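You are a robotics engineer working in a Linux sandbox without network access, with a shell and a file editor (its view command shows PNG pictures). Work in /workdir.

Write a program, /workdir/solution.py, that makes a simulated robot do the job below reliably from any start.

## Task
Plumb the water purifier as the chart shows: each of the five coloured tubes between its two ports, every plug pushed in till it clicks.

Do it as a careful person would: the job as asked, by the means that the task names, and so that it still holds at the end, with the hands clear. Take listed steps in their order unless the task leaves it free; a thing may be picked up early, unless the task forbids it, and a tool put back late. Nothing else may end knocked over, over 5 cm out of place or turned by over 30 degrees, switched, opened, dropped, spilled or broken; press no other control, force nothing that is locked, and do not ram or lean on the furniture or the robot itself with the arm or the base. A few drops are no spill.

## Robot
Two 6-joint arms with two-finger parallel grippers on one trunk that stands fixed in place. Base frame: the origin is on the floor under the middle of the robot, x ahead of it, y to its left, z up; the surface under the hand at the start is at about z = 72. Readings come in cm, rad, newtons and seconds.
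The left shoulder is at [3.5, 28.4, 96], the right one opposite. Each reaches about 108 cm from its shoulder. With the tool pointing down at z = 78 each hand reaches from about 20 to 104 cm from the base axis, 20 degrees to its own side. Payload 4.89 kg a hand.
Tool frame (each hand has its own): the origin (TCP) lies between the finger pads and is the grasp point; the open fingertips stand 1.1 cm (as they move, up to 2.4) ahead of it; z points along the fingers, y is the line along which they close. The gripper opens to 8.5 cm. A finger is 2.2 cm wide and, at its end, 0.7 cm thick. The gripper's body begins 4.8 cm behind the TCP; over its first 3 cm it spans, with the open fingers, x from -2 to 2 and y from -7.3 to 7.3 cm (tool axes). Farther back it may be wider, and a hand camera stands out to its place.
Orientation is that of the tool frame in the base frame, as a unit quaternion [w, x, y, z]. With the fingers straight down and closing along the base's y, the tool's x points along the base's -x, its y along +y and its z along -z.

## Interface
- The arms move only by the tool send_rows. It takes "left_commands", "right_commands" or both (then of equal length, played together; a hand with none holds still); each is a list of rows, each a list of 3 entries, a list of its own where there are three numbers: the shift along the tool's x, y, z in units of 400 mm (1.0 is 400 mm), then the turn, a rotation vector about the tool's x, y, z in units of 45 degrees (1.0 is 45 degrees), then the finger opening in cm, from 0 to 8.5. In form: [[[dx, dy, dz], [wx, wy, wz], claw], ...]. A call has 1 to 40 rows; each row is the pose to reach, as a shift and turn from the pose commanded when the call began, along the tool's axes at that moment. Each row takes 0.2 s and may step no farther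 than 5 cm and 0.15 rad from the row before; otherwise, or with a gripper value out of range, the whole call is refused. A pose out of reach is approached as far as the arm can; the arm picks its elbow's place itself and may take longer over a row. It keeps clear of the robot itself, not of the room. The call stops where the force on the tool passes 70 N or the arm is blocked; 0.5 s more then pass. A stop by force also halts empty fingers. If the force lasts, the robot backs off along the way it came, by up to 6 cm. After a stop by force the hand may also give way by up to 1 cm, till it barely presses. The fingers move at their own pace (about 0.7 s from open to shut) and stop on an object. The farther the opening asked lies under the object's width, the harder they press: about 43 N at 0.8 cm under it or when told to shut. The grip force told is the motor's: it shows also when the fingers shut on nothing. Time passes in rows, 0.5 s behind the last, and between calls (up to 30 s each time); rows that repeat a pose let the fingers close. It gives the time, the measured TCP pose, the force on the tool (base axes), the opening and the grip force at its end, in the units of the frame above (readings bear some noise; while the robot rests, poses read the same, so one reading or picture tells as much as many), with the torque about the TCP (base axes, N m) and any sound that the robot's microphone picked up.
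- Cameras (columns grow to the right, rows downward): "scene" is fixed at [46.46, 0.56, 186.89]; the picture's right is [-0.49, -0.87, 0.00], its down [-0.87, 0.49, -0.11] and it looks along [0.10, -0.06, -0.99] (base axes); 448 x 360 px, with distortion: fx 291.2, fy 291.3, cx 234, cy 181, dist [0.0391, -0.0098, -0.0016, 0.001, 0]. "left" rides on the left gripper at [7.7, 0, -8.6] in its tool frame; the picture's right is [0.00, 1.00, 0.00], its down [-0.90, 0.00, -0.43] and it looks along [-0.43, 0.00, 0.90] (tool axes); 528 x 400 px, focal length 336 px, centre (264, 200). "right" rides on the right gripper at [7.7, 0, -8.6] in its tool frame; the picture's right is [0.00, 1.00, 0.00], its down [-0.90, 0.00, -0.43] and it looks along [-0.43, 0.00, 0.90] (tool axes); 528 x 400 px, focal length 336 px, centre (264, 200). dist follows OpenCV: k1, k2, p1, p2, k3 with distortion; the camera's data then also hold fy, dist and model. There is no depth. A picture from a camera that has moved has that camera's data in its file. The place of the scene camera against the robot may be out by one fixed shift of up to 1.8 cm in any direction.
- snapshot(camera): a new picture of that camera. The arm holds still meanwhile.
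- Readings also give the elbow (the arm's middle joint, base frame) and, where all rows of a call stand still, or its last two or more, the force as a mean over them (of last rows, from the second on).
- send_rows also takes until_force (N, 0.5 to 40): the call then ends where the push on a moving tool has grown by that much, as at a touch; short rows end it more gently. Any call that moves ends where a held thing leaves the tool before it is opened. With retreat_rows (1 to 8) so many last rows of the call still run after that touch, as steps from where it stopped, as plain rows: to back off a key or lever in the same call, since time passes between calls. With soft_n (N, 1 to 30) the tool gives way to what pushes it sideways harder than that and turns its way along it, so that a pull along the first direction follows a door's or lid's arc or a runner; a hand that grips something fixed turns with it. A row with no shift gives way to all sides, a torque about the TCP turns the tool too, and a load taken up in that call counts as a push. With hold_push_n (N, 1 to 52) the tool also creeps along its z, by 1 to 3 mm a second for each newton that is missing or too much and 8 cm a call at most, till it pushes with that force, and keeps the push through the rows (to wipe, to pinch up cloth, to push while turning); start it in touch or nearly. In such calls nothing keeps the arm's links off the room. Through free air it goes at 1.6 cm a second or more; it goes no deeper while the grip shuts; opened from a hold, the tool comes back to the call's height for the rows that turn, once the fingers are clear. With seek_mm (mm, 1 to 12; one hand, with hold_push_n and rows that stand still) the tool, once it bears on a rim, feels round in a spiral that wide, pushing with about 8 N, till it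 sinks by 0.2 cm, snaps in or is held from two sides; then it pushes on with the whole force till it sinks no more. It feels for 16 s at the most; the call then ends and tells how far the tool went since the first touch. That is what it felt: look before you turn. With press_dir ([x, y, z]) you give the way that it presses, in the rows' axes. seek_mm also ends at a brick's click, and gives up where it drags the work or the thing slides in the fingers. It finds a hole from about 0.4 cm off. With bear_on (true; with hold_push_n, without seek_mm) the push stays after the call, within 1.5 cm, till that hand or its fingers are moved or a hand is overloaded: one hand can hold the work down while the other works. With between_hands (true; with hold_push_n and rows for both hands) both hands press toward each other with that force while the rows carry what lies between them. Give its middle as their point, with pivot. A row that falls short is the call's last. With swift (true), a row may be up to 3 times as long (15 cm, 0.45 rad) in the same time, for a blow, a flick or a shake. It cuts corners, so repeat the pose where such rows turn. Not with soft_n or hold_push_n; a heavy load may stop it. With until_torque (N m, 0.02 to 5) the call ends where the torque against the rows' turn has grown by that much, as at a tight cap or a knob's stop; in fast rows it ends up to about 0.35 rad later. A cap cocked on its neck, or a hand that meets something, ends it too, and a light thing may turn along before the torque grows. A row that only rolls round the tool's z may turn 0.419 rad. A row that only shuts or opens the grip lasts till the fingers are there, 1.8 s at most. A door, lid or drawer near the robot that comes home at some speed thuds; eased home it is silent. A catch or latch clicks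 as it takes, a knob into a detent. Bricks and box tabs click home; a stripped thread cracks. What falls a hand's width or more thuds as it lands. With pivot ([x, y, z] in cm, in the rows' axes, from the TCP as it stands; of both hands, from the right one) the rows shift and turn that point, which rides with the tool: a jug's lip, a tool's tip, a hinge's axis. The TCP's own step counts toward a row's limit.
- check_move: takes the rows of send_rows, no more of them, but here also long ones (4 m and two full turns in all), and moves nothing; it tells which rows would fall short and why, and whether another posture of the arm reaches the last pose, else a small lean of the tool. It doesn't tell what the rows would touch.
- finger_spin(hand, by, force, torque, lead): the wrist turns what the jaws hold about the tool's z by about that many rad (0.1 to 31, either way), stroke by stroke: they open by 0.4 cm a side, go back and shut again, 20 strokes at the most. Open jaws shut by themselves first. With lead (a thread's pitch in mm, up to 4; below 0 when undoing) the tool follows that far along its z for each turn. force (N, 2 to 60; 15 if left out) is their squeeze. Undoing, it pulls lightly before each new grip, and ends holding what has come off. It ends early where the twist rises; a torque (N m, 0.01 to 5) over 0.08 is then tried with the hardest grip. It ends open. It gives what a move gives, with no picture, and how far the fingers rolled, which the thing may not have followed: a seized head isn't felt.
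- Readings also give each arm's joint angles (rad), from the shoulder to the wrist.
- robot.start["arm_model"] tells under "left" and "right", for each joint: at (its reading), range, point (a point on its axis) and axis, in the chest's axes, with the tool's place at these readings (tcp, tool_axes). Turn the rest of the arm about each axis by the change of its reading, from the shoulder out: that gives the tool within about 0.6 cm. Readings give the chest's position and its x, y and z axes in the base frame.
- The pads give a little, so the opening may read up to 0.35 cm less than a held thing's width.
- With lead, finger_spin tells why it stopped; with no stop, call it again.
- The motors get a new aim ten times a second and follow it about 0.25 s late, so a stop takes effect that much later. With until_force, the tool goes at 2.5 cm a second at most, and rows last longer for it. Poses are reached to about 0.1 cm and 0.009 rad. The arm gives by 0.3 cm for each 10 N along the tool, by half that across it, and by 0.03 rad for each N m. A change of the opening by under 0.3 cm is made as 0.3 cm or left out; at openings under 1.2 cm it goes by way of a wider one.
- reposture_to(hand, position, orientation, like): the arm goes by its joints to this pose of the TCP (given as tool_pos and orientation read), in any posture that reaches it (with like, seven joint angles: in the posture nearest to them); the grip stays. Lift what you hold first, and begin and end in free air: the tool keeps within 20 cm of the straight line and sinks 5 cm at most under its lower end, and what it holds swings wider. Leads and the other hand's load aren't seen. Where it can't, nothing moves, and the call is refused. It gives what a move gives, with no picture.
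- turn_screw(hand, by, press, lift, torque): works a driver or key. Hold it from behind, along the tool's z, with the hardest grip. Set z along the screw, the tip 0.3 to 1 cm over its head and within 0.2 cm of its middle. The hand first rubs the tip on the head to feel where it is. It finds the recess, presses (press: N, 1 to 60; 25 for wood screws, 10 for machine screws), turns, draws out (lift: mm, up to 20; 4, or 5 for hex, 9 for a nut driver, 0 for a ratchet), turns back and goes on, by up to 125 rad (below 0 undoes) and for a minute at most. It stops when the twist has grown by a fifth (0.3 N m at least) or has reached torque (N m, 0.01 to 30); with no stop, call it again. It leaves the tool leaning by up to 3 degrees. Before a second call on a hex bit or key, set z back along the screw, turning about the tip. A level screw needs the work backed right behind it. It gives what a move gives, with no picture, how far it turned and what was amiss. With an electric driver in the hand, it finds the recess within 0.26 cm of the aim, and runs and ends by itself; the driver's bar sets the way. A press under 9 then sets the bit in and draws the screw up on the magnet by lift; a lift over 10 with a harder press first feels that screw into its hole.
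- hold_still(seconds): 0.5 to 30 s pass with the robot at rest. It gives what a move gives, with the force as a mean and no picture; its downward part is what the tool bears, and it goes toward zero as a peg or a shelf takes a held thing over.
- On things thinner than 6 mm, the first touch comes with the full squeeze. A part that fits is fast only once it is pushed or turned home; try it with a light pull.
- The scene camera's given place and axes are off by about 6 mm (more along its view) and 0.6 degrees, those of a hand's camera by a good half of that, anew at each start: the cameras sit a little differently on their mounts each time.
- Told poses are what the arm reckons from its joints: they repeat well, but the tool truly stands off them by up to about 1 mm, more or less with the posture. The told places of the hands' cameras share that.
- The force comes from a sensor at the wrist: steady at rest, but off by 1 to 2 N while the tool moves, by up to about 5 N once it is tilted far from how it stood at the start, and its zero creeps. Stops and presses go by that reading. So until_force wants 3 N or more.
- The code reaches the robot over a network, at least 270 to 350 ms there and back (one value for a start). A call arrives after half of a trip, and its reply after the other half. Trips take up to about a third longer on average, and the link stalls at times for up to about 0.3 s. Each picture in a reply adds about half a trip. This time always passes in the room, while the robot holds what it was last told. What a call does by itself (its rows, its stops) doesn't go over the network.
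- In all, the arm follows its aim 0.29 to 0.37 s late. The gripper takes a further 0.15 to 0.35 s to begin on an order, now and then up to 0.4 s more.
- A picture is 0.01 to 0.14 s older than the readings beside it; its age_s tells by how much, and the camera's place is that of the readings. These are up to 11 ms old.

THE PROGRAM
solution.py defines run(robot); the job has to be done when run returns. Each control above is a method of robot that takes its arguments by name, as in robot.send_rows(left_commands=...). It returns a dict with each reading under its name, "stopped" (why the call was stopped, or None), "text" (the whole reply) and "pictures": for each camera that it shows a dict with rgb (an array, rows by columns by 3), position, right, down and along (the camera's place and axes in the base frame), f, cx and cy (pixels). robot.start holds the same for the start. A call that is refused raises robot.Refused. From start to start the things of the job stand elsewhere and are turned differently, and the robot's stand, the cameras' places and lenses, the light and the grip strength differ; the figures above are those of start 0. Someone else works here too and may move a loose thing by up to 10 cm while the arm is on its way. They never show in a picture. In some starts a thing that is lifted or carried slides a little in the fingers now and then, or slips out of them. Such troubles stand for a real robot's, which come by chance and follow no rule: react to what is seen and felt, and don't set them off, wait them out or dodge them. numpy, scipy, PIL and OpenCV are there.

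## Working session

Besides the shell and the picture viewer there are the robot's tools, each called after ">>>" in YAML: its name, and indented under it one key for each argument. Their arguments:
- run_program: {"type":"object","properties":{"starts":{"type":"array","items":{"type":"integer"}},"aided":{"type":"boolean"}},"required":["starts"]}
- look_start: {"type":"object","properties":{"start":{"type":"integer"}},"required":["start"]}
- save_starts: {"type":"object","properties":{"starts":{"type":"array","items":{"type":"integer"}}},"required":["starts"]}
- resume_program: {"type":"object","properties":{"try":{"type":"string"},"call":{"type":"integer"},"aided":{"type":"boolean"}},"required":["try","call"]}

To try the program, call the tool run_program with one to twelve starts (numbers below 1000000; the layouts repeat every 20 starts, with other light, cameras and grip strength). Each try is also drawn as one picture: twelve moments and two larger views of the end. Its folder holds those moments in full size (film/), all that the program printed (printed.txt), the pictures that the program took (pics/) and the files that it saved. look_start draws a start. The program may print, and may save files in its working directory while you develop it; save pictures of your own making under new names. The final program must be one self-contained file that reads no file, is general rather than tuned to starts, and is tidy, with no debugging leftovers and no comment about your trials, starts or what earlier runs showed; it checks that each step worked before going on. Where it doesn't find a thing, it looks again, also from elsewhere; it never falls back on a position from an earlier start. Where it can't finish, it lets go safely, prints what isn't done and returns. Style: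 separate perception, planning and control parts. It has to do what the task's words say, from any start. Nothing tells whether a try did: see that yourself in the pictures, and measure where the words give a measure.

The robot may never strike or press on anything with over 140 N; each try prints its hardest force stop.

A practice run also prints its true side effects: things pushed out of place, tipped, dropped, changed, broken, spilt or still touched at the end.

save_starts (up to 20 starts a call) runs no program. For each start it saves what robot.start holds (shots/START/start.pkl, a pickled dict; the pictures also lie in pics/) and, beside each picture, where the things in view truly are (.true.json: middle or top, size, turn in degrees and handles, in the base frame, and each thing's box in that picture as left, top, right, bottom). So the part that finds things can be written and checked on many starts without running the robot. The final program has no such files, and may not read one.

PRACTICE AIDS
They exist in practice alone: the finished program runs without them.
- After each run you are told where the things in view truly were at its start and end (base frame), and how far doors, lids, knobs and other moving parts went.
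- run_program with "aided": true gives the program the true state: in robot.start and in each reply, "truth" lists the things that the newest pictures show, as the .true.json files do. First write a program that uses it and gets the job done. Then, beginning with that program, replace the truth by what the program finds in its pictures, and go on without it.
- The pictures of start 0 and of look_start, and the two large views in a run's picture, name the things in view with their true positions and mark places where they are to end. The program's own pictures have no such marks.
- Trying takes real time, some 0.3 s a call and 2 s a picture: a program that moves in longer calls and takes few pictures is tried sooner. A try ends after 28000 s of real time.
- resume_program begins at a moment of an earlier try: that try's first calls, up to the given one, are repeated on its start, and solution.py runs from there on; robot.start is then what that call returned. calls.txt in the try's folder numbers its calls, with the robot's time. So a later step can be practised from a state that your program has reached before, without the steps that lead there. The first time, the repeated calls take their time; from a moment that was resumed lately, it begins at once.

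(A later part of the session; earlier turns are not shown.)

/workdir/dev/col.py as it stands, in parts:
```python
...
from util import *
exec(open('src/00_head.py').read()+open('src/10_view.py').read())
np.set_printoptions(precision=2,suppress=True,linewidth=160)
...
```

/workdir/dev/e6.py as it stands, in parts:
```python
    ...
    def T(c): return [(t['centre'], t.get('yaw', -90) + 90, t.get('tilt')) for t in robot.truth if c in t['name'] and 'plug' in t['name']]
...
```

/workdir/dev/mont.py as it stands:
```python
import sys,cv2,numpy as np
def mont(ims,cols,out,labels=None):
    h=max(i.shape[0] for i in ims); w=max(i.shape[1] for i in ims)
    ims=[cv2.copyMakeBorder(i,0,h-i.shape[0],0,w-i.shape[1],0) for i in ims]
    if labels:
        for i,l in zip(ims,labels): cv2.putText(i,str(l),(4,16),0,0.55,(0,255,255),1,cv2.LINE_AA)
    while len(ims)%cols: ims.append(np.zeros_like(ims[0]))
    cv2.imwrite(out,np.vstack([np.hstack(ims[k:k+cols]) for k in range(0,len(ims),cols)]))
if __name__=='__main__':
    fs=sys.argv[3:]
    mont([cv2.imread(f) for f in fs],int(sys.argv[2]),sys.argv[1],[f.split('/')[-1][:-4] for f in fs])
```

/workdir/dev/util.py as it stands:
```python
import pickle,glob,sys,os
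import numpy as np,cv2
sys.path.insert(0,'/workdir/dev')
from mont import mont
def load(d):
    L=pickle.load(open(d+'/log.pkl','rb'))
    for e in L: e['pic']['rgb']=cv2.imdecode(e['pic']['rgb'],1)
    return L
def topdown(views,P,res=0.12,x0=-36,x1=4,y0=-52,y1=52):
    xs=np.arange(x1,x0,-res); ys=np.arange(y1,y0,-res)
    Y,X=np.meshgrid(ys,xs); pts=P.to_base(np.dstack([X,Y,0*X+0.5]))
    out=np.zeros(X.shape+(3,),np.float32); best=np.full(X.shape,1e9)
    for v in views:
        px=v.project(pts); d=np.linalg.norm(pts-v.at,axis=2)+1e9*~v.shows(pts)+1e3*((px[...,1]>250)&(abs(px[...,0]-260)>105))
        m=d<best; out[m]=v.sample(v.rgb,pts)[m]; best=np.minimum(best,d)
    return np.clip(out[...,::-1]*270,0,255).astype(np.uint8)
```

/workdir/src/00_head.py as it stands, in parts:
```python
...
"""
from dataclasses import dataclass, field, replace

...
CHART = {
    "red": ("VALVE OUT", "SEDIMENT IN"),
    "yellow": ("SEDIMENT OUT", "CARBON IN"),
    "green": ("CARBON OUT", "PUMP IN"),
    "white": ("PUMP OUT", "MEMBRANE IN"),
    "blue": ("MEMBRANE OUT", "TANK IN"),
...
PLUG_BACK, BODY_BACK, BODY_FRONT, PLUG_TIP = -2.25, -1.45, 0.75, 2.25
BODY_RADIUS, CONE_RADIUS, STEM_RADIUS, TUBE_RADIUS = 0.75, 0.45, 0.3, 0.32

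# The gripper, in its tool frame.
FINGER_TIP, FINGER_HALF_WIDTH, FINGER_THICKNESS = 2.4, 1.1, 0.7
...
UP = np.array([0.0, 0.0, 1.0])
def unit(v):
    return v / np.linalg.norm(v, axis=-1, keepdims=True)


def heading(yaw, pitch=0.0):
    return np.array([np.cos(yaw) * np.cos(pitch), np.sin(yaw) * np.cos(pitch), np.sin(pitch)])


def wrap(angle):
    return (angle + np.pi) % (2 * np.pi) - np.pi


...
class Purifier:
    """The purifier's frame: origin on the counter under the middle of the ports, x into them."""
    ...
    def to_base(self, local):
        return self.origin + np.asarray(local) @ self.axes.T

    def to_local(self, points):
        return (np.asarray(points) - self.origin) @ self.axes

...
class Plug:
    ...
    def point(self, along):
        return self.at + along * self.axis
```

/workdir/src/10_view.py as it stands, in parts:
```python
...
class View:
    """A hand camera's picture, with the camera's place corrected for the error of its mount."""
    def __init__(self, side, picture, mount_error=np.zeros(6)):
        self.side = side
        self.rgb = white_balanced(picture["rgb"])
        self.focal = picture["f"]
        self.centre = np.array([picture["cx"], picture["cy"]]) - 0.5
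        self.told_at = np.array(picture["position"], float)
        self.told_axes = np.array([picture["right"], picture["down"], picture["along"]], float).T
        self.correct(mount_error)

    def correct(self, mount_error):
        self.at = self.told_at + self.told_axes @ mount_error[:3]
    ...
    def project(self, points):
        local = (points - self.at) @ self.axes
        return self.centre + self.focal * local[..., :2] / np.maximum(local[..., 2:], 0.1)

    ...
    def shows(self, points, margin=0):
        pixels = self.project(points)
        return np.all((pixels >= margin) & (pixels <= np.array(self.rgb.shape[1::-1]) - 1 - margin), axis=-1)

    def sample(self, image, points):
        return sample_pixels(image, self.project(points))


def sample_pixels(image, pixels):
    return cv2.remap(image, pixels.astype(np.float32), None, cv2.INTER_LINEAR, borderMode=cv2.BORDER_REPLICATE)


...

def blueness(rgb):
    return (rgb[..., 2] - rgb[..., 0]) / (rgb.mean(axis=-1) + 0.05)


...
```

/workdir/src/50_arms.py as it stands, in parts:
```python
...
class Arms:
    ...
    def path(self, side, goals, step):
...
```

View /workdir/v/m.png

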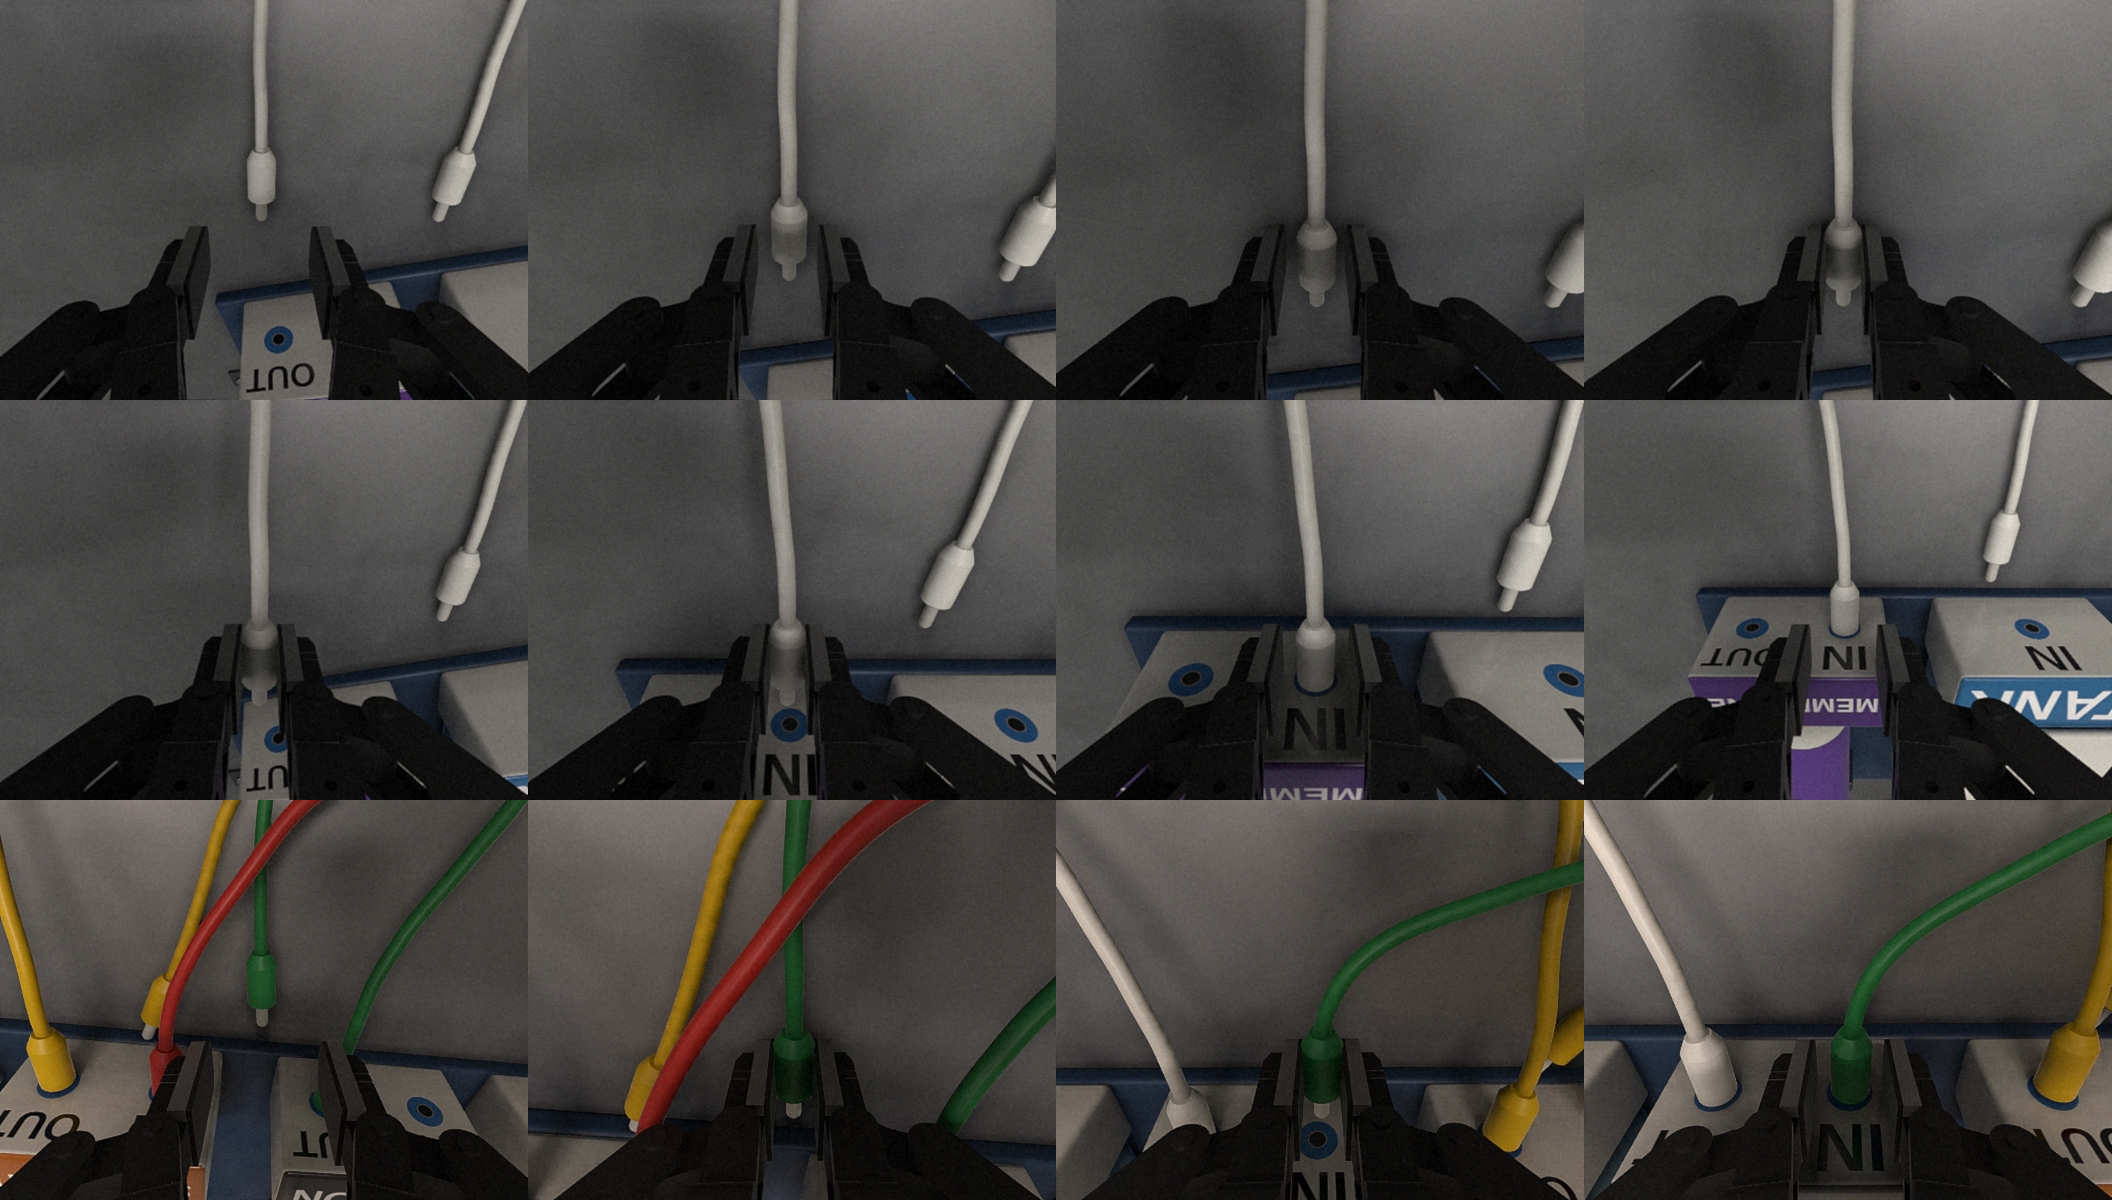

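```bash
cd /workdir && cat > /tmp/a.py <<'E'
import sys; sys.path.insert(0,'dev')
from util import *
L=load('runs/007_start1')
E=[e for e in L if e['side']!='scene' and 'do' in e['tag']]
ims=[]
for k in (0,16,32,48,3,19,35,51):
    im=E[k]['pic']['rgb'][...,::-1]
    y0=120 if k%8==0 else 195
    ims.append(cv2.resize(np.clip(im[y0:y0+125,215:315]*1.5,0,255).astype(np.uint8),None,fx=4,fy=4,interpolation=cv2.INTER_CUBIC))
mont(ims,4,'v/m.png')
print([t for t in E[0]['truth']][:3])
import pickle
s=pickle.load(open('shots/0/start.pkl','rb')); print(s['arm_model']['left']['range'])
E
python3 /tmp/a.py
```

```text
[{'name': 'red tube', 'centre': [69.9, 19.8, 72.4], 'corners': [[63.6, 23.3, 72.3], [64.4, 15.9, 72.3], [79.1, 14.7, 72.7], [79.0, 25.1, 72.7]], 'top_z': 72.8}, {'name': 'red plug', 'centre': [81.1, 25.1, 72.7], 'size': [1.5, 1.5, 4.5], 'yaw': -90.0, 'tilt': 90, 'foot_top_z': [72.0, 73.5]}, {'name': 'red plug', 'centre': [81.2, 14.7, 72.7], 'size': [1.5, 1.5, 4.5], 'yaw': -90.0, 'tilt': 90, 'foot_top_z': [72.0, 73.5]}]
[[-2.96706, 2.96706], [-1.65806, 1.95477], [0.0, 0.0], [0.03491, 2.86234], [-1.15192, 4.76475], [-2.96706, 2.96706], [-3.05433, 3.05433]]
```

View /workdir/v/m.png

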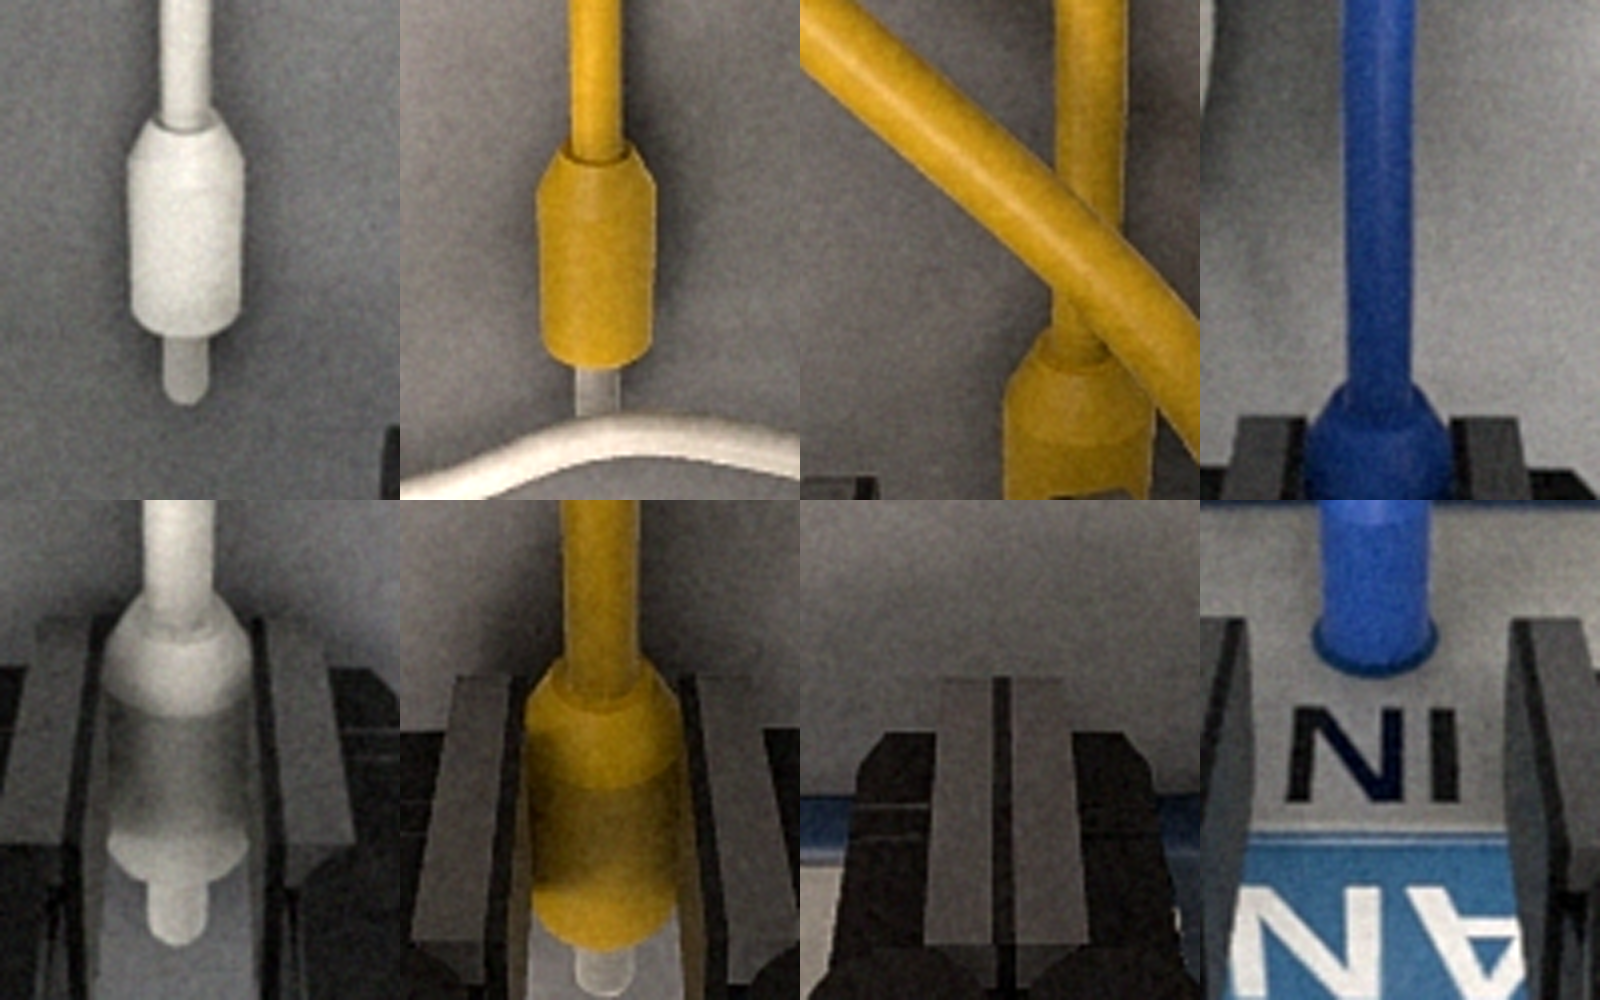

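```bash
cd /workdir && python3 - <<'E'
s=open('src/10_view.py').read()
s=s.replace('''        self.correct(mount_error)

    def correct''','''        self.shares = {}
        self.correct(mount_error)

    def correct''',1)
s=s.replace('''        return sample_pixels(image, self.project(points))


def sample_pixels(image, pixels):
    return cv2.remap(image, pixels.astype(np.float32), None, cv2.INTER_LINEAR, borderMode=cv2.BORDER_REPLICATE)
''','''        pixels = self.project(points).astype(np.float32)
        return cv2.remap(image, pixels, None, cv2.INTER_LINEAR, borderMode=cv2.BORDER_REPLICATE)

    def share(self, colour):
        """A picture that is about 1 on things of this colour and about 0 on the counter."""
        if colour not in self.shares:
            rgb = cv2.GaussianBlur(self.rgb, (0, 0), 0.7)
            self.shares[colour] = whiteness(rgb) if colour == "white" else tint(rgb, *TINTS[colour])
        return self.shares[colour]

    def worth(self, points, colour):
        """How well each place can be seen: not at all behind the fingers, and white not in the glare."""
        dark = (self.rgb.max(axis=-1) < 0.2) & (np.arange(len(self.rgb)) > self.centre[1])[:, None]
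        fingers = cv2.morphologyEx(dark.astype(np.uint8), cv2.MORPH_OPEN, np.ones((9, 9)))
        free = 1 - cv2.dilate(fingers, np.ones((31, 31)))
        steepness = unit(self.at - points)[..., 2]
        glare = np.clip((steepness - np.cos(0.38)) / 0.04, 0, 0.8) if colour == "white" else 0
        return self.shows(points, margin=3) * self.sample(free, points) * steepness * (1 - glare)
''')
s=s.replace('''def blueness(rgb):''','''def tint(rgb, hue, saturation):
    red, green, blue = np.moveaxis(rgb, -1, 0)
    chroma = (red - (green + blue) / 2 + 0.866j * (green - blue)) * np.exp(-1j * np.radians(hue))
    purity = np.clip(chroma.real / (np.abs(chroma) + 0.01) * 8 - 5.8, 0, 1)
    return np.clip(purity * chroma.real / (rgb.max(axis=-1) + 0.03) / saturation, 0, 1).astype(np.float32)


def whiteness(rgb):
    level = rgb.mean(axis=-1)
    coarse = np.clip(255 * np.where(level < 0.2, 0.4, level), 0, 255).astype(np.uint8)
    ground = cv2.medianBlur(coarse, 101) / 255
    grey = np.clip(2 - 6 * np.ptp(rgb, axis=-1) / (rgb.max(axis=-1) + 0.03), 0, 1)
    return (grey * np.clip(np.log(level / ground) / 0.5, -1, 1.3)).astype(np.float32)


def blueness(rgb):''')
open('src/10_view.py','w').write(s)
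s=open('src/00_head.py').read()
s=s.replace('''# The gripper, in''','''TUBE_LENGTH = 38.0
TINTS = {"red": (2, 0.66), "yellow": (47, 0.7), "green": (133, 0.5), "blue": (-139, 0.6)}    # hue, saturation

# The gripper, in''').replace('''0.75, 0.45, 0.3, 0.32

TUBE''','''0.75, 0.45, 0.3, 0.32
TUBE''')
open('src/00_head.py','w').write(s)
E
cat > src/20_plug.py <<'E'
# One side of a plug's outline. Each row: place along the axis, out to the side, up the rim that
# bulges forward in the picture; the outward normal along the axis and to the side; 1 on the stem.
HALF_OUTLINE = np.array(
    [[along, TUBE_RADIUS, 0, 0, 1, 0] for along in (-3.4, -2.9)]
    + [[-2.1, 0.51, 0, -0.35, 0.94, 0], [-1.9, 0.58, 0, -0.35, 0.94, 0], [-1.7, 0.66, 0, -0.35, 0.94, 0]]
    + [[along, BODY_RADIUS, 0, 0, 1, 0] for along in (-1.2, -0.6, 0.0, 0.5)]
    + [[BODY_FRONT, 0.45, 0.6, 0.95, 0.3, 0], [BODY_FRONT, 0.55, 0.51, 0.9, 0.45, 0]]
    + [[1.8, STEM_RADIUS, 0, 0, 1, 1], [PLUG_TIP - 0.08, 0.1, 0.25, 1, 0, 1]])
OUTLINE = np.vstack([HALF_OUTLINE, HALF_OUTLINE * [1, -1, 1, 1, -1, 1]])


def outline_contrast(view, colour, poses, gap):
    """For rows of (x, y, z, yaw, pitch): how much of a plug's outline shows in the view, from 0 to 1."""
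    middle, axis = poses[:, None, :3], heading(poses[:, 3], poses[:, 4]).T[:, None]
    sight = view.at - middle
    side = unit(np.cross(axis, sight))
    bulge = np.cross(axis, side) * np.sign(np.sum(axis * sight, axis=-1, keepdims=True))
    along, out, up, normal_along, normal_out, on_stem = OUTLINE.T[..., None]
    edge = middle + along * axis + out * side + up * bulge
    normal = gap * (normal_along * axis + normal_out * side)
    steps = [view.sample(image, edge - normal) - view.sample(image, edge + normal)
             for image in (view.share(colour), view.share("white"))]
    return np.tanh(1.5 * np.where(on_stem.T, steps[1], steps[0])).mean(axis=1)


def fit_plug(views, guess, reach, gaps, vary=(1, 1, 0, 1, 0)):
    """Move a guessed plug by up to about `reach` till its outline fits the views best."""
    pose = np.array([*guess.at, guess.yaw, guess.pitch])
    moves = np.array(list(product(*[(0, -size, size) if size else (0,) for size in vary]))) * [1, 1, 1, 0.4, 0.4]
    for step, gap in zip(np.geomspace(reach / 3, 0.02, 12), np.geomspace(*gaps, 12)):
        trials = pose + step * moves
        scores = np.mean([outline_contrast(view, guess.colour, trials, gap) for view in views], axis=0)
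        pose = trials[np.argmax(scores)]
    return Plug(guess.colour, pose[:3], wrap(pose[3]), pose[4], scores.max())


def plug_at(views, colour, place, search):
    """The plug that fits best within `search` of a place on the counter, turned any way."""
    ticks = np.arange(-search, search + 0.01, 0.3)
    trials = np.array([[*place, 0, 0]]) + [(x, y, 0, yaw, 0) for x, y, yaw in
                                           product(ticks, ticks, np.radians(np.arange(0, 360, 10)))]
    best = trials[np.argmax(outline_contrast(views[0], colour, trials, 0.3))]
    return fit_plug(views, Plug(colour, best[:3], best[3]), 0.6, (0.3, 0.2))
E
sed -i 's/^from dataclasses import dataclass, field, replace/from dataclasses import dataclass, field, replace\nfrom itertools import product/' src/00_head.py
cat > dev/t_plug.py <<'E'
import sys; sys.path.insert(0,'dev')
from util import *
exec(''.join(open(f'src/{f}.py').read() for f in ('00_head','10_view','20_plug')))
np.set_printoptions(precision=2,suppress=True)
rng=np.random.default_rng(0)
R={c:[] for c in CHART}
for d in sorted(glob.glob('runs/008_*')):
    L=load(d)
    O=[e for e in L if 'mosaic' in e['tag']]
    P=Purifier(*O[0]['purifier'])
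    for e in O[4:]:
        v=View(e['side'],e['pic'],e['mounts'][e['side']])
        for t in e['truth']:
            if 'plug' not in t['name']: continue
            c=t['name'].split()[0]; at=np.array(t['centre'])
            if not v.shows(at,30) or v.worth(at[None,None],c)[0,0]<0.6: continue
            p=plug_at([v],c,np.r_[at[:2]+rng.uniform(-.5,.5,2),P.origin[2]+.75],0.9)
            yaw=np.radians(t['yaw']+90); ey=wrap(p.yaw-yaw)
            dd=p.at-at; r=[dd@heading(yaw),dd@heading(yaw+np.pi/2),np.degrees(ey),p.score]
            R[c].append(r)
            if abs(r[0])>.4 or abs(r[1])>.4 or abs(r[2])>6 or r[3]<.45: print(d,c,at,t['tilt'],np.array(r))
for c in R: print(c,len(R[c]),np.median(R[c],0),np.percentile(R[c],[10,90],axis=0).ravel())
E
time python3 dev/t_plug.py
```

```text
red 35 [-0.03  0.04 -0.14  0.83] [-0.17 -0.04 -1.05  0.8   0.08  0.11  0.85  0.86]
yellow 35 [-0.05 -0.02 -0.28  0.78] [-0.15 -0.12 -1.11  0.73  0.08  0.1   0.56  0.82]
green 22 [-0.06  0.12  0.03  0.83] [-0.15  0.01 -0.7   0.8   0.06  0.23  0.83  0.85]
white 21 [-0.01 -0.06 -0.13  0.95] [-0.06 -0.16 -0.78  0.93  0.07  0.06  0.96  0.98]
blue 46 [-0.04 -0.01 -0.3   0.82] [-0.18 -0.08 -1.14  0.78  0.05  0.08  0.54  0.85]
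real	0m9.473s
user	0m9.108s
sys	0m0.205s
```

```bash
cd /workdir && cat > src/25_tube.py <<'E'
class CounterMap:
    """The counter seen from above: for each colour, what the best-placed view shows in each cell."""
    CELL = 0.14

    def __init__(self, views, purifier, middle=(-21, 0), half_size=(31, 68)):
        self.views, self.purifier = views, purifier
        self.corner = np.subtract(middle, half_size)
        x, y = np.meshgrid(*[np.arange(0, 2 * half, self.CELL) for half in half_size], indexing="ij")
        local = np.dstack([self.corner[0] + x, self.corner[1] + y, np.full_like(x, 0.4)])
        points = purifier.to_base(local)
        counter = (local[..., 0] < PLATE_FRONT - 0.7) | (np.abs(local[..., 1]) > PLATE_HALF_LENGTH + 1.0)
        self.shares = {}
        for colours in (list(TINTS), ["white"]):
            worth = np.array([view.worth(points, colours[0]) for view in views])
            for colour in colours:
                shares = [view.sample(view.share(colour), points) for view in views]
                self.shares[colour] = np.choose(worth.argmax(axis=0), shares) * (worth.max(axis=0) > 0.05) * counter

    def sample(self, image, points):
        cells = (self.purifier.to_local(points)[..., :2] - self.corner) / self.CELL
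        return ndimage.map_coordinates(image, np.moveaxis(cells, -1, 0), order=1)

    def plugs(self, colour):
        """The loose plugs of a colour, best first."""
        depth = ndimage.distance_transform_edt(self.shares[colour] > 0.5) * self.CELL
        depth, plugs = cv2.GaussianBlur(depth, (0, 0), 2.0), []
        for _ in range(6):
            cell = np.unravel_index(np.argmax(depth), depth.shape)
            if depth[cell] < 0.33:
                break
            cv2.circle(depth, (int(cell[1]), int(cell[0])), round(2.2 / self.CELL), 0, -1)
            place = self.purifier.to_base([*(self.corner + self.CELL * np.array(cell)), BODY_RADIUS])
            view = max(self.views, key=lambda view: view.worth(place[None, None], colour).item())
            plug = plug_at([view], colour, place, 0.9)
            if plug.score > 0.5 and all(np.linalg.norm(plug.at - other.at) > 1.3 for other in plugs):
                plugs.append(plug)
        return sorted(plugs, key=lambda plug: -plug.score)

    def trace(self, plug):
        """The tube's middle line behind a plug, a point each cm, followed under whatever crosses it."""
        image = np.clip(self.shares[plug.colour], 0, 1)
        turns = np.radians(np.arange(-32, 33, 8))
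        lines = (plug.point(PLUG_BACK) - (BODY_RADIUS - TUBE_RADIUS) * UP)[None, None]
        yaws, scores = np.array([plug.yaw + np.pi]), np.zeros(1)
        for _ in range(int(TUBE_LENGTH)):
            yaws = (yaws[:, None] + turns).ravel()
            lines = np.repeat(lines, len(turns), axis=0)
            steps = heading(yaws, 0 * yaws).T
            ends = lines[:, -1] + steps
            aside = 0.15 * np.cross(UP, steps)
            seen = (self.sample(image, ends + aside) + self.sample(image, ends - aside)) / 2
            fresh = np.linalg.norm(lines[:, :-3] - ends[:, None], axis=2).min(axis=1, initial=9) > 0.7
            scores = (scores[:, None] - 1.2 * turns ** 2).ravel() + seen * fresh
            order = np.argsort(-scores)
            _, distinct = np.unique(np.c_[ends[order, :2] / 0.25, yaws[order] / 0.25].round(), axis=0, return_index=True)
            keep = order[np.sort(distinct)[:300]]
            lines, yaws, scores = np.hstack([lines, ends[:, None]])[keep], yaws[keep], scores[keep]
        return lines[0]
E
sed -i 's/^RING_RADIUS, HOLE_RADIUS = .*/&\nPLATE_FRONT, PLATE_HALF_LENGTH = -0.7, 40.0/' src/00_head.py
cat > dev/t_tube.py <<'E'
import sys,time; sys.path.insert(0,'dev')
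from util import *
exec(''.join(open(f'src/{f}.py').read() for f in ('00_head','10_view','20_plug','25_tube')))
np.set_printoptions(precision=2,suppress=True)
BGR=dict(red=(0,0,255),yellow=(0,220,220),green=(0,200,0),white=(255,255,255),blue=(255,80,0))
ims=[]
for d in sys.argv[1:]:
    L=load(d); t0=time.time()
    O=[e for e in L if 'mosaic' in e['tag']]
    P=Purifier(*O[0]['purifier'])
    M=CounterMap([View(e['side'],e['pic'],e['mounts'][e['side']]) for e in O],P)
    im=sum(np.clip(M.shares[c],0,1)[...,None]*np.array(BGR[c])*.6 for c in CHART).clip(0,255).astype(np.uint8)
    px=lambda p: tuple(((P.to_local(p)[:2]-M.corner)/M.CELL).round().astype(int)[::-1].tolist())
    for c in CHART:
        pl=M.plugs(c)
        print(d,c,[round(p.score,2) for p in pl],end=' ') if len(pl)!=2 or pl[1].score<.7 else 0
        for p in pl: cv2.arrowedLine(im,px(p.at),px(p.point(4)),(255,0,255),1)
        if pl:
            ln=M.trace(pl[0])
            for k,q in enumerate(ln): cv2.circle(im,px(q),4 if k==19 else 1,(255,255,0),-1)
    print(time.time()-t0)
    ims.append(im[::-1,::-1].copy())
mont(ims,2,'v/m.png',sys.argv[1:])
E
python3 dev/t_tube.py runs/008_start{0,6,16,17,19,3}
```

```text
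4.518940687179565
4.4081621170043945
4.069158315658569
runs/008_start17 white [np.float32(0.97)] 4.19755482673645
runs/008_start19 yellow [np.float32(0.7), np.float32(0.68)] 4.441804647445679
4.369596481323242
```

View /workdir/v/m.png

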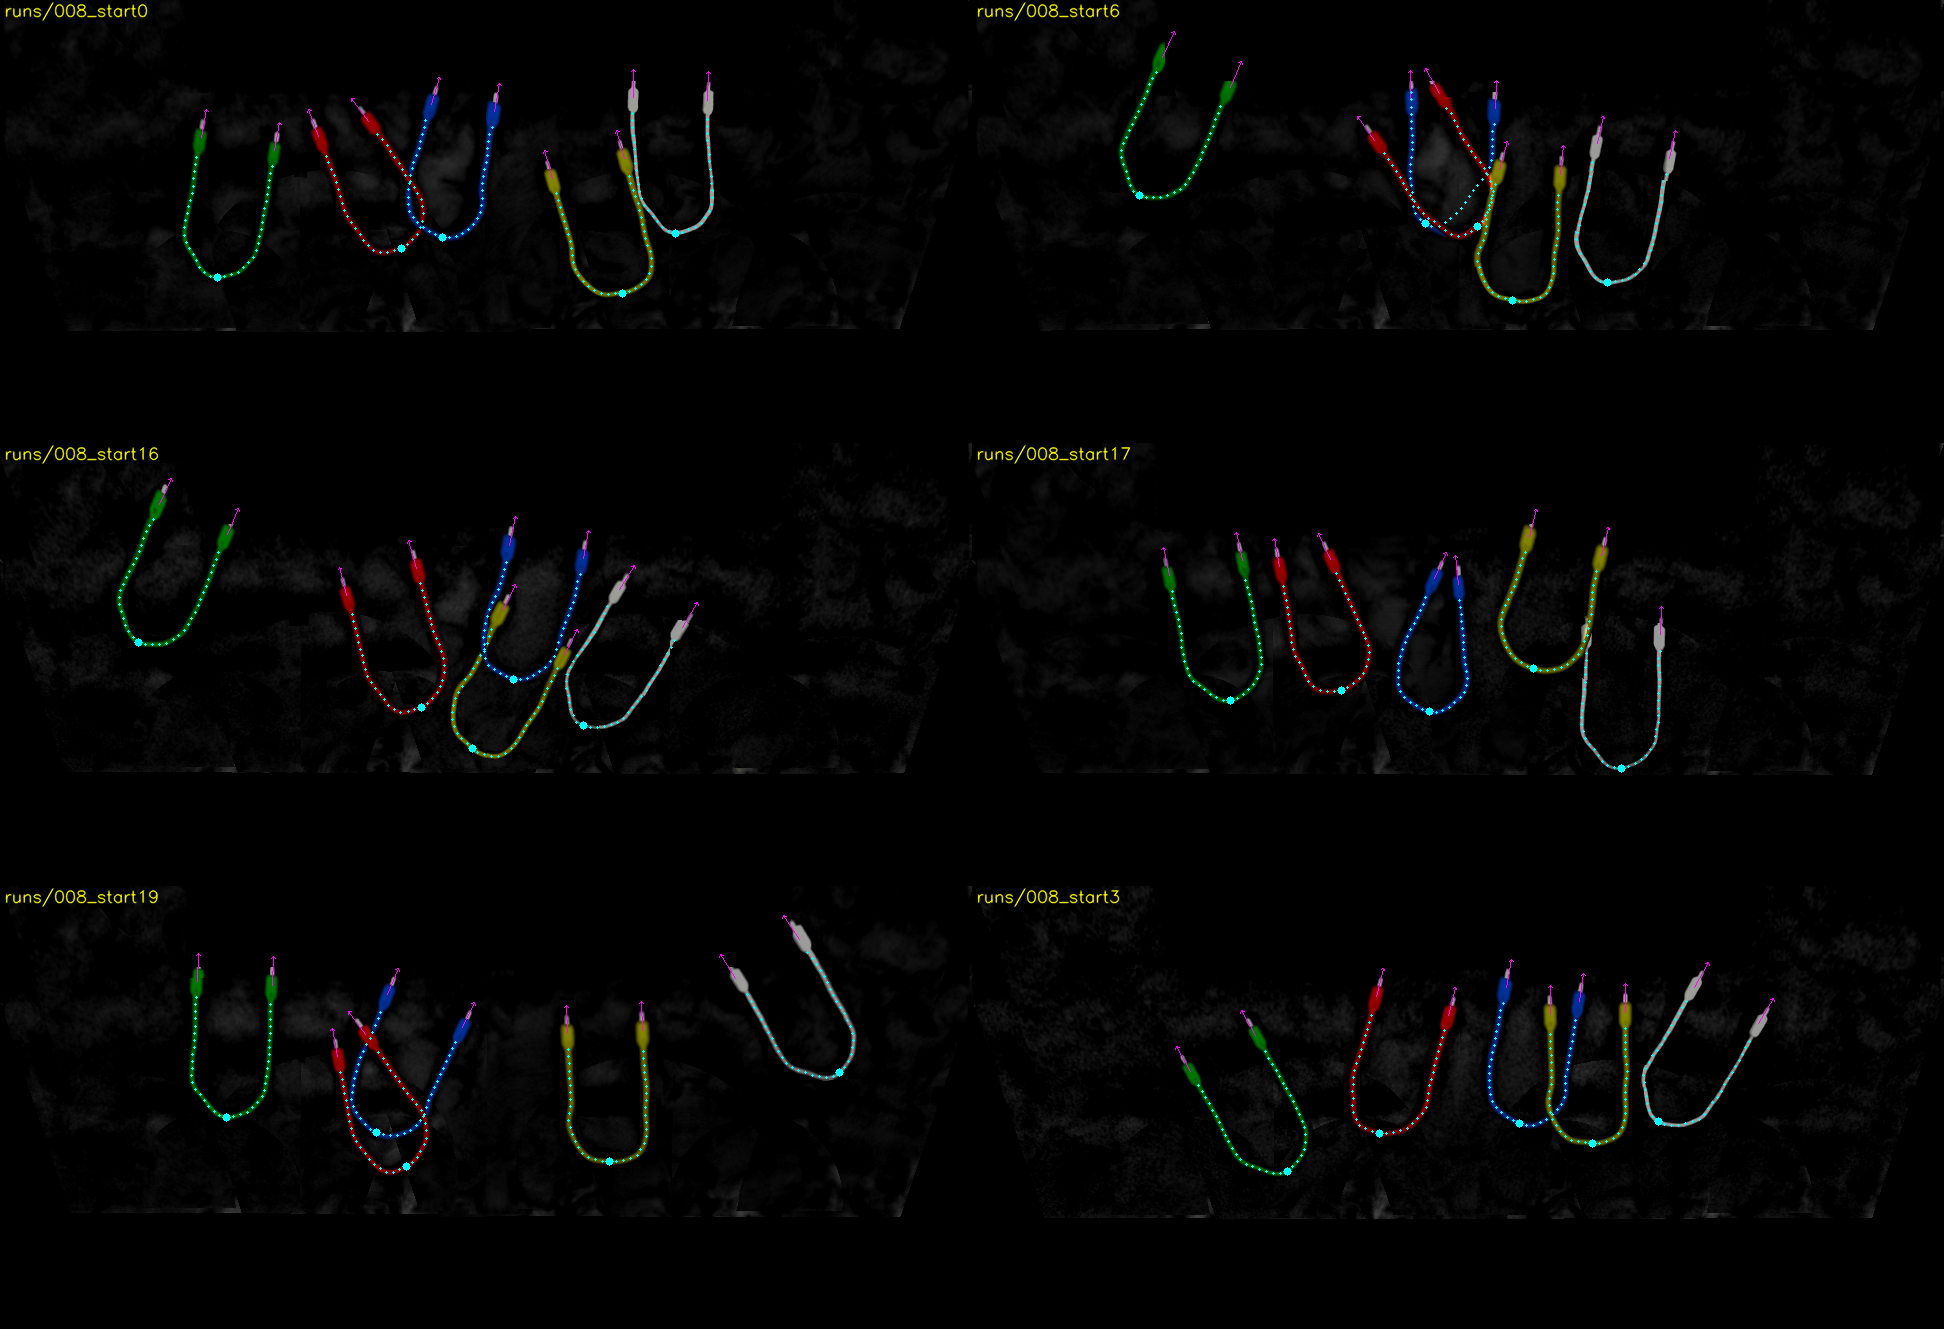

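```bash
cd /workdir && cat > /tmp/a.py <<'E'
import sys,time; sys.path.insert(0,'dev')
from util import *
exec(''.join(open(f'src/{f}.py').read() for f in ('00_head','10_view','20_plug','25_tube')))
np.set_printoptions(precision=2,suppress=True)
TUBE_LENGTH=46
for d in sorted(glob.glob('runs/008_*')):
    L=load(d); t0=time.time()
    O=[e for e in L if 'mosaic' in e['tag']]
    P=Purifier(*O[0]['purifier'])
    M=CounterMap([View(e['side'],e['pic'],e['mounts'][e['side']]) for e in O],P)
    out=[]
    for c in CHART:
        pl=M.plugs(c)
        if len(pl)==2:
            ln=M.trace(pl[0]); dd=np.linalg.norm(ln-pl[1].point(PLUG_BACK),axis=1); out.append((c,int(dd.argmin())))
    print(d,out)
E
python3 /tmp/a.py
cat > /tmp/b.py <<'E'
import sys,time; sys.path.insert(0,'dev')
from util import *
exec(''.join(open(f'src/{f}.py').read() for f in ('00_head','10_view','20_plug','25_tube')))
np.set_printoptions(precision=2,suppress=True,linewidth=200)
for d in ('runs/007_start0','runs/007_start1'):
    L=load(d)
    for e in L:
        if e['side']=='scene' or 'do' not in e['tag']: continue
        s=e['side']; w=e['last'][s+'_grip_width']; tcp=np.array(e['last'][s+'_tool_pos'])
        v=View(s,e['pic'],e['mounts'][s])
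        T=[t for t in e['truth'] if 'plug' in t['name']]
        if not T: continue
        t=min(T,key=lambda t:np.linalg.norm((np.array(t['centre'])-tcp)[:2])); c=t['name'].split()[0]; at=np.array(t['centre'])
        yaw=np.radians(t['yaw']+90)
        if 3.7<w<4.3:
            p=plug_at([v],c,np.r_[at[:2]+.3,at[2]],0.9); p=fit_plug([v],p,.3,(.2,.1)); dd=p.at-at
            print('hover',c,np.array([dd@heading(yaw),dd@heading(yaw+np.pi/2),np.degrees(wrap(p.yaw-yaw)),p.score]),t['tilt'],at[2])
        elif 1.3<w<1.6 and at[2]>77.5:
            g=Plug(c,at+.3*heading(yaw),yaw)
            p=fit_plug([v],g,.6,(.3,.1)); dd=p.at-at
            print('   hand',c,np.array([dd@heading(yaw),dd@heading(yaw+np.pi/2),np.degrees(wrap(p.yaw-yaw)),p.score]),t['tilt'])
E
python3 /tmp/b.py
```

```text
runs/008_start0 [('red', 39), ('yellow', 38), ('green', 39), ('white', 38), ('blue', 38)]
runs/008_start1 [('red', 38), ('yellow', 39), ('green', 38), ('white', 38), ('blue', 39)]
runs/008_start10 [('red', 38), ('yellow', 39), ('green', 38), ('white', 38), ('blue', 39)]
runs/008_start13 [('red', 39), ('yellow', 39), ('green', 39), ('white', 39), ('blue', 39)]
runs/008_start16 [('red', 39), ('yellow', 39), ('green', 39), ('white', 39), ('blue', 38)]
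runs/008_start17 [('red', 39), ('yellow', 38), ('green', 39), ('blue', 39)]
runs/008_start18 [('red', 39), ('yellow', 39), ('green', 39), ('white', 39), ('blue', 39)]
runs/008_start19 [('red', 39), ('yellow', 39), ('green', 39), ('white', 39), ('blue', 38)]
runs/008_start2 [('red', 38), ('yellow', 39), ('green', 38), ('white', 39), ('blue', 39)]
runs/008_start3 [('red', 39), ('yellow', 39), ('green', 38), ('white', 39), ('blue', 38)]
runs/008_start6 [('red', 38), ('yellow', 39), ('green', 39), ('white', 38), ('blue', 37)]
runs/008_start8 [('red', 39), ('yellow', 39), ('green', 38), ('white', 39), ('blue', 39)]
hover white [-0.08  0.02 -0.39  0.99] 90 72.7
   hand white [0.32 0.04 0.21 0.52] 90
hover white [-0.18  0.02 -0.62  0.98] 90 72.8
   hand white [ 0.3  -0.04 -2.84  0.49] 90
hover yellow [-0.12  0.13  0.46  0.86] 90 72.8
   hand yellow [-0.17  0.13 -0.11  0.86] 90
   hand yellow [-0.12  0.06  0.13  0.69] 92
hover yellow [ 0.1   0.09 -0.18  0.78] 90 72.7
   hand yellow [ 0.15  0.04 -0.03  0.8 ] 90
hover blue [-0.24 -0.01 -0.64  0.88] 90 72.8
   hand blue [-0.22  0.02 -0.55  0.83] 90
hover blue [-0.19 -0.03 -0.09  0.87] 90 72.8
   hand blue [-0.15  0.   -1.17  0.74] 90
hover red [ 0.17  0.05 -8.12  0.72] 78 74.2
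hover red [ 0.16  0.12 -7.7   0.64] 75 73.9
hover red [ 0.07  0.08 -9.24  0.69] 74 73.7
hover green [-0.    0.19  0.04  0.82] 90 72.7
   hand green [-0.02  0.17 -0.09  0.86] 90
hover white [-0.   -0.03  0.37  0.97] 90 72.7
   hand white [-0.31 -0.1  -0.12  0.55] 90
hover white [-0.06 -0.14 -0.18  0.98] 90 72.8
   hand white [-0.14 -0.1   1.12  0.59] 90
hover yellow [ 0.   -0.08 -0.01  0.72] 88 72.8
   hand yellow [-0.09 -0.06  2.03  0.71] 88
hover yellow [-0.07 -0.07 -0.05  0.72] 90 72.8
hover yellow [-0.03 -0.12 -0.15  0.65] 90 72.7
hover blue [-0.17 -0.09  0.55  0.86] 90 72.8
   hand blue [-0.2  -0.03  0.8   0.74] 94
hover blue [-0.16 -0.08  0.15  0.84] 90 72.8
   hand blue [-0.23 -0.04 -0.13  0.85] 90
hover red [-0.16  0.02  0.05  0.86] 90 72.8
   hand red [-0.27 -0.04  0.05  0.79] 90
hover red [-0.16  0.01  0.57  0.88] 90 72.8
   hand red [-0.27  0.01 -0.84  0.82] 90
hover green [-0.08 -0.01  1.01  0.84] 90 72.7
   hand green [-0.1  -0.1   0.36  0.78] 90
hover green [-0.16 -0.04  0.43  0.89] 90 72.8
   hand green [-0.11 -0.06 -0.42  0.84] 90
```

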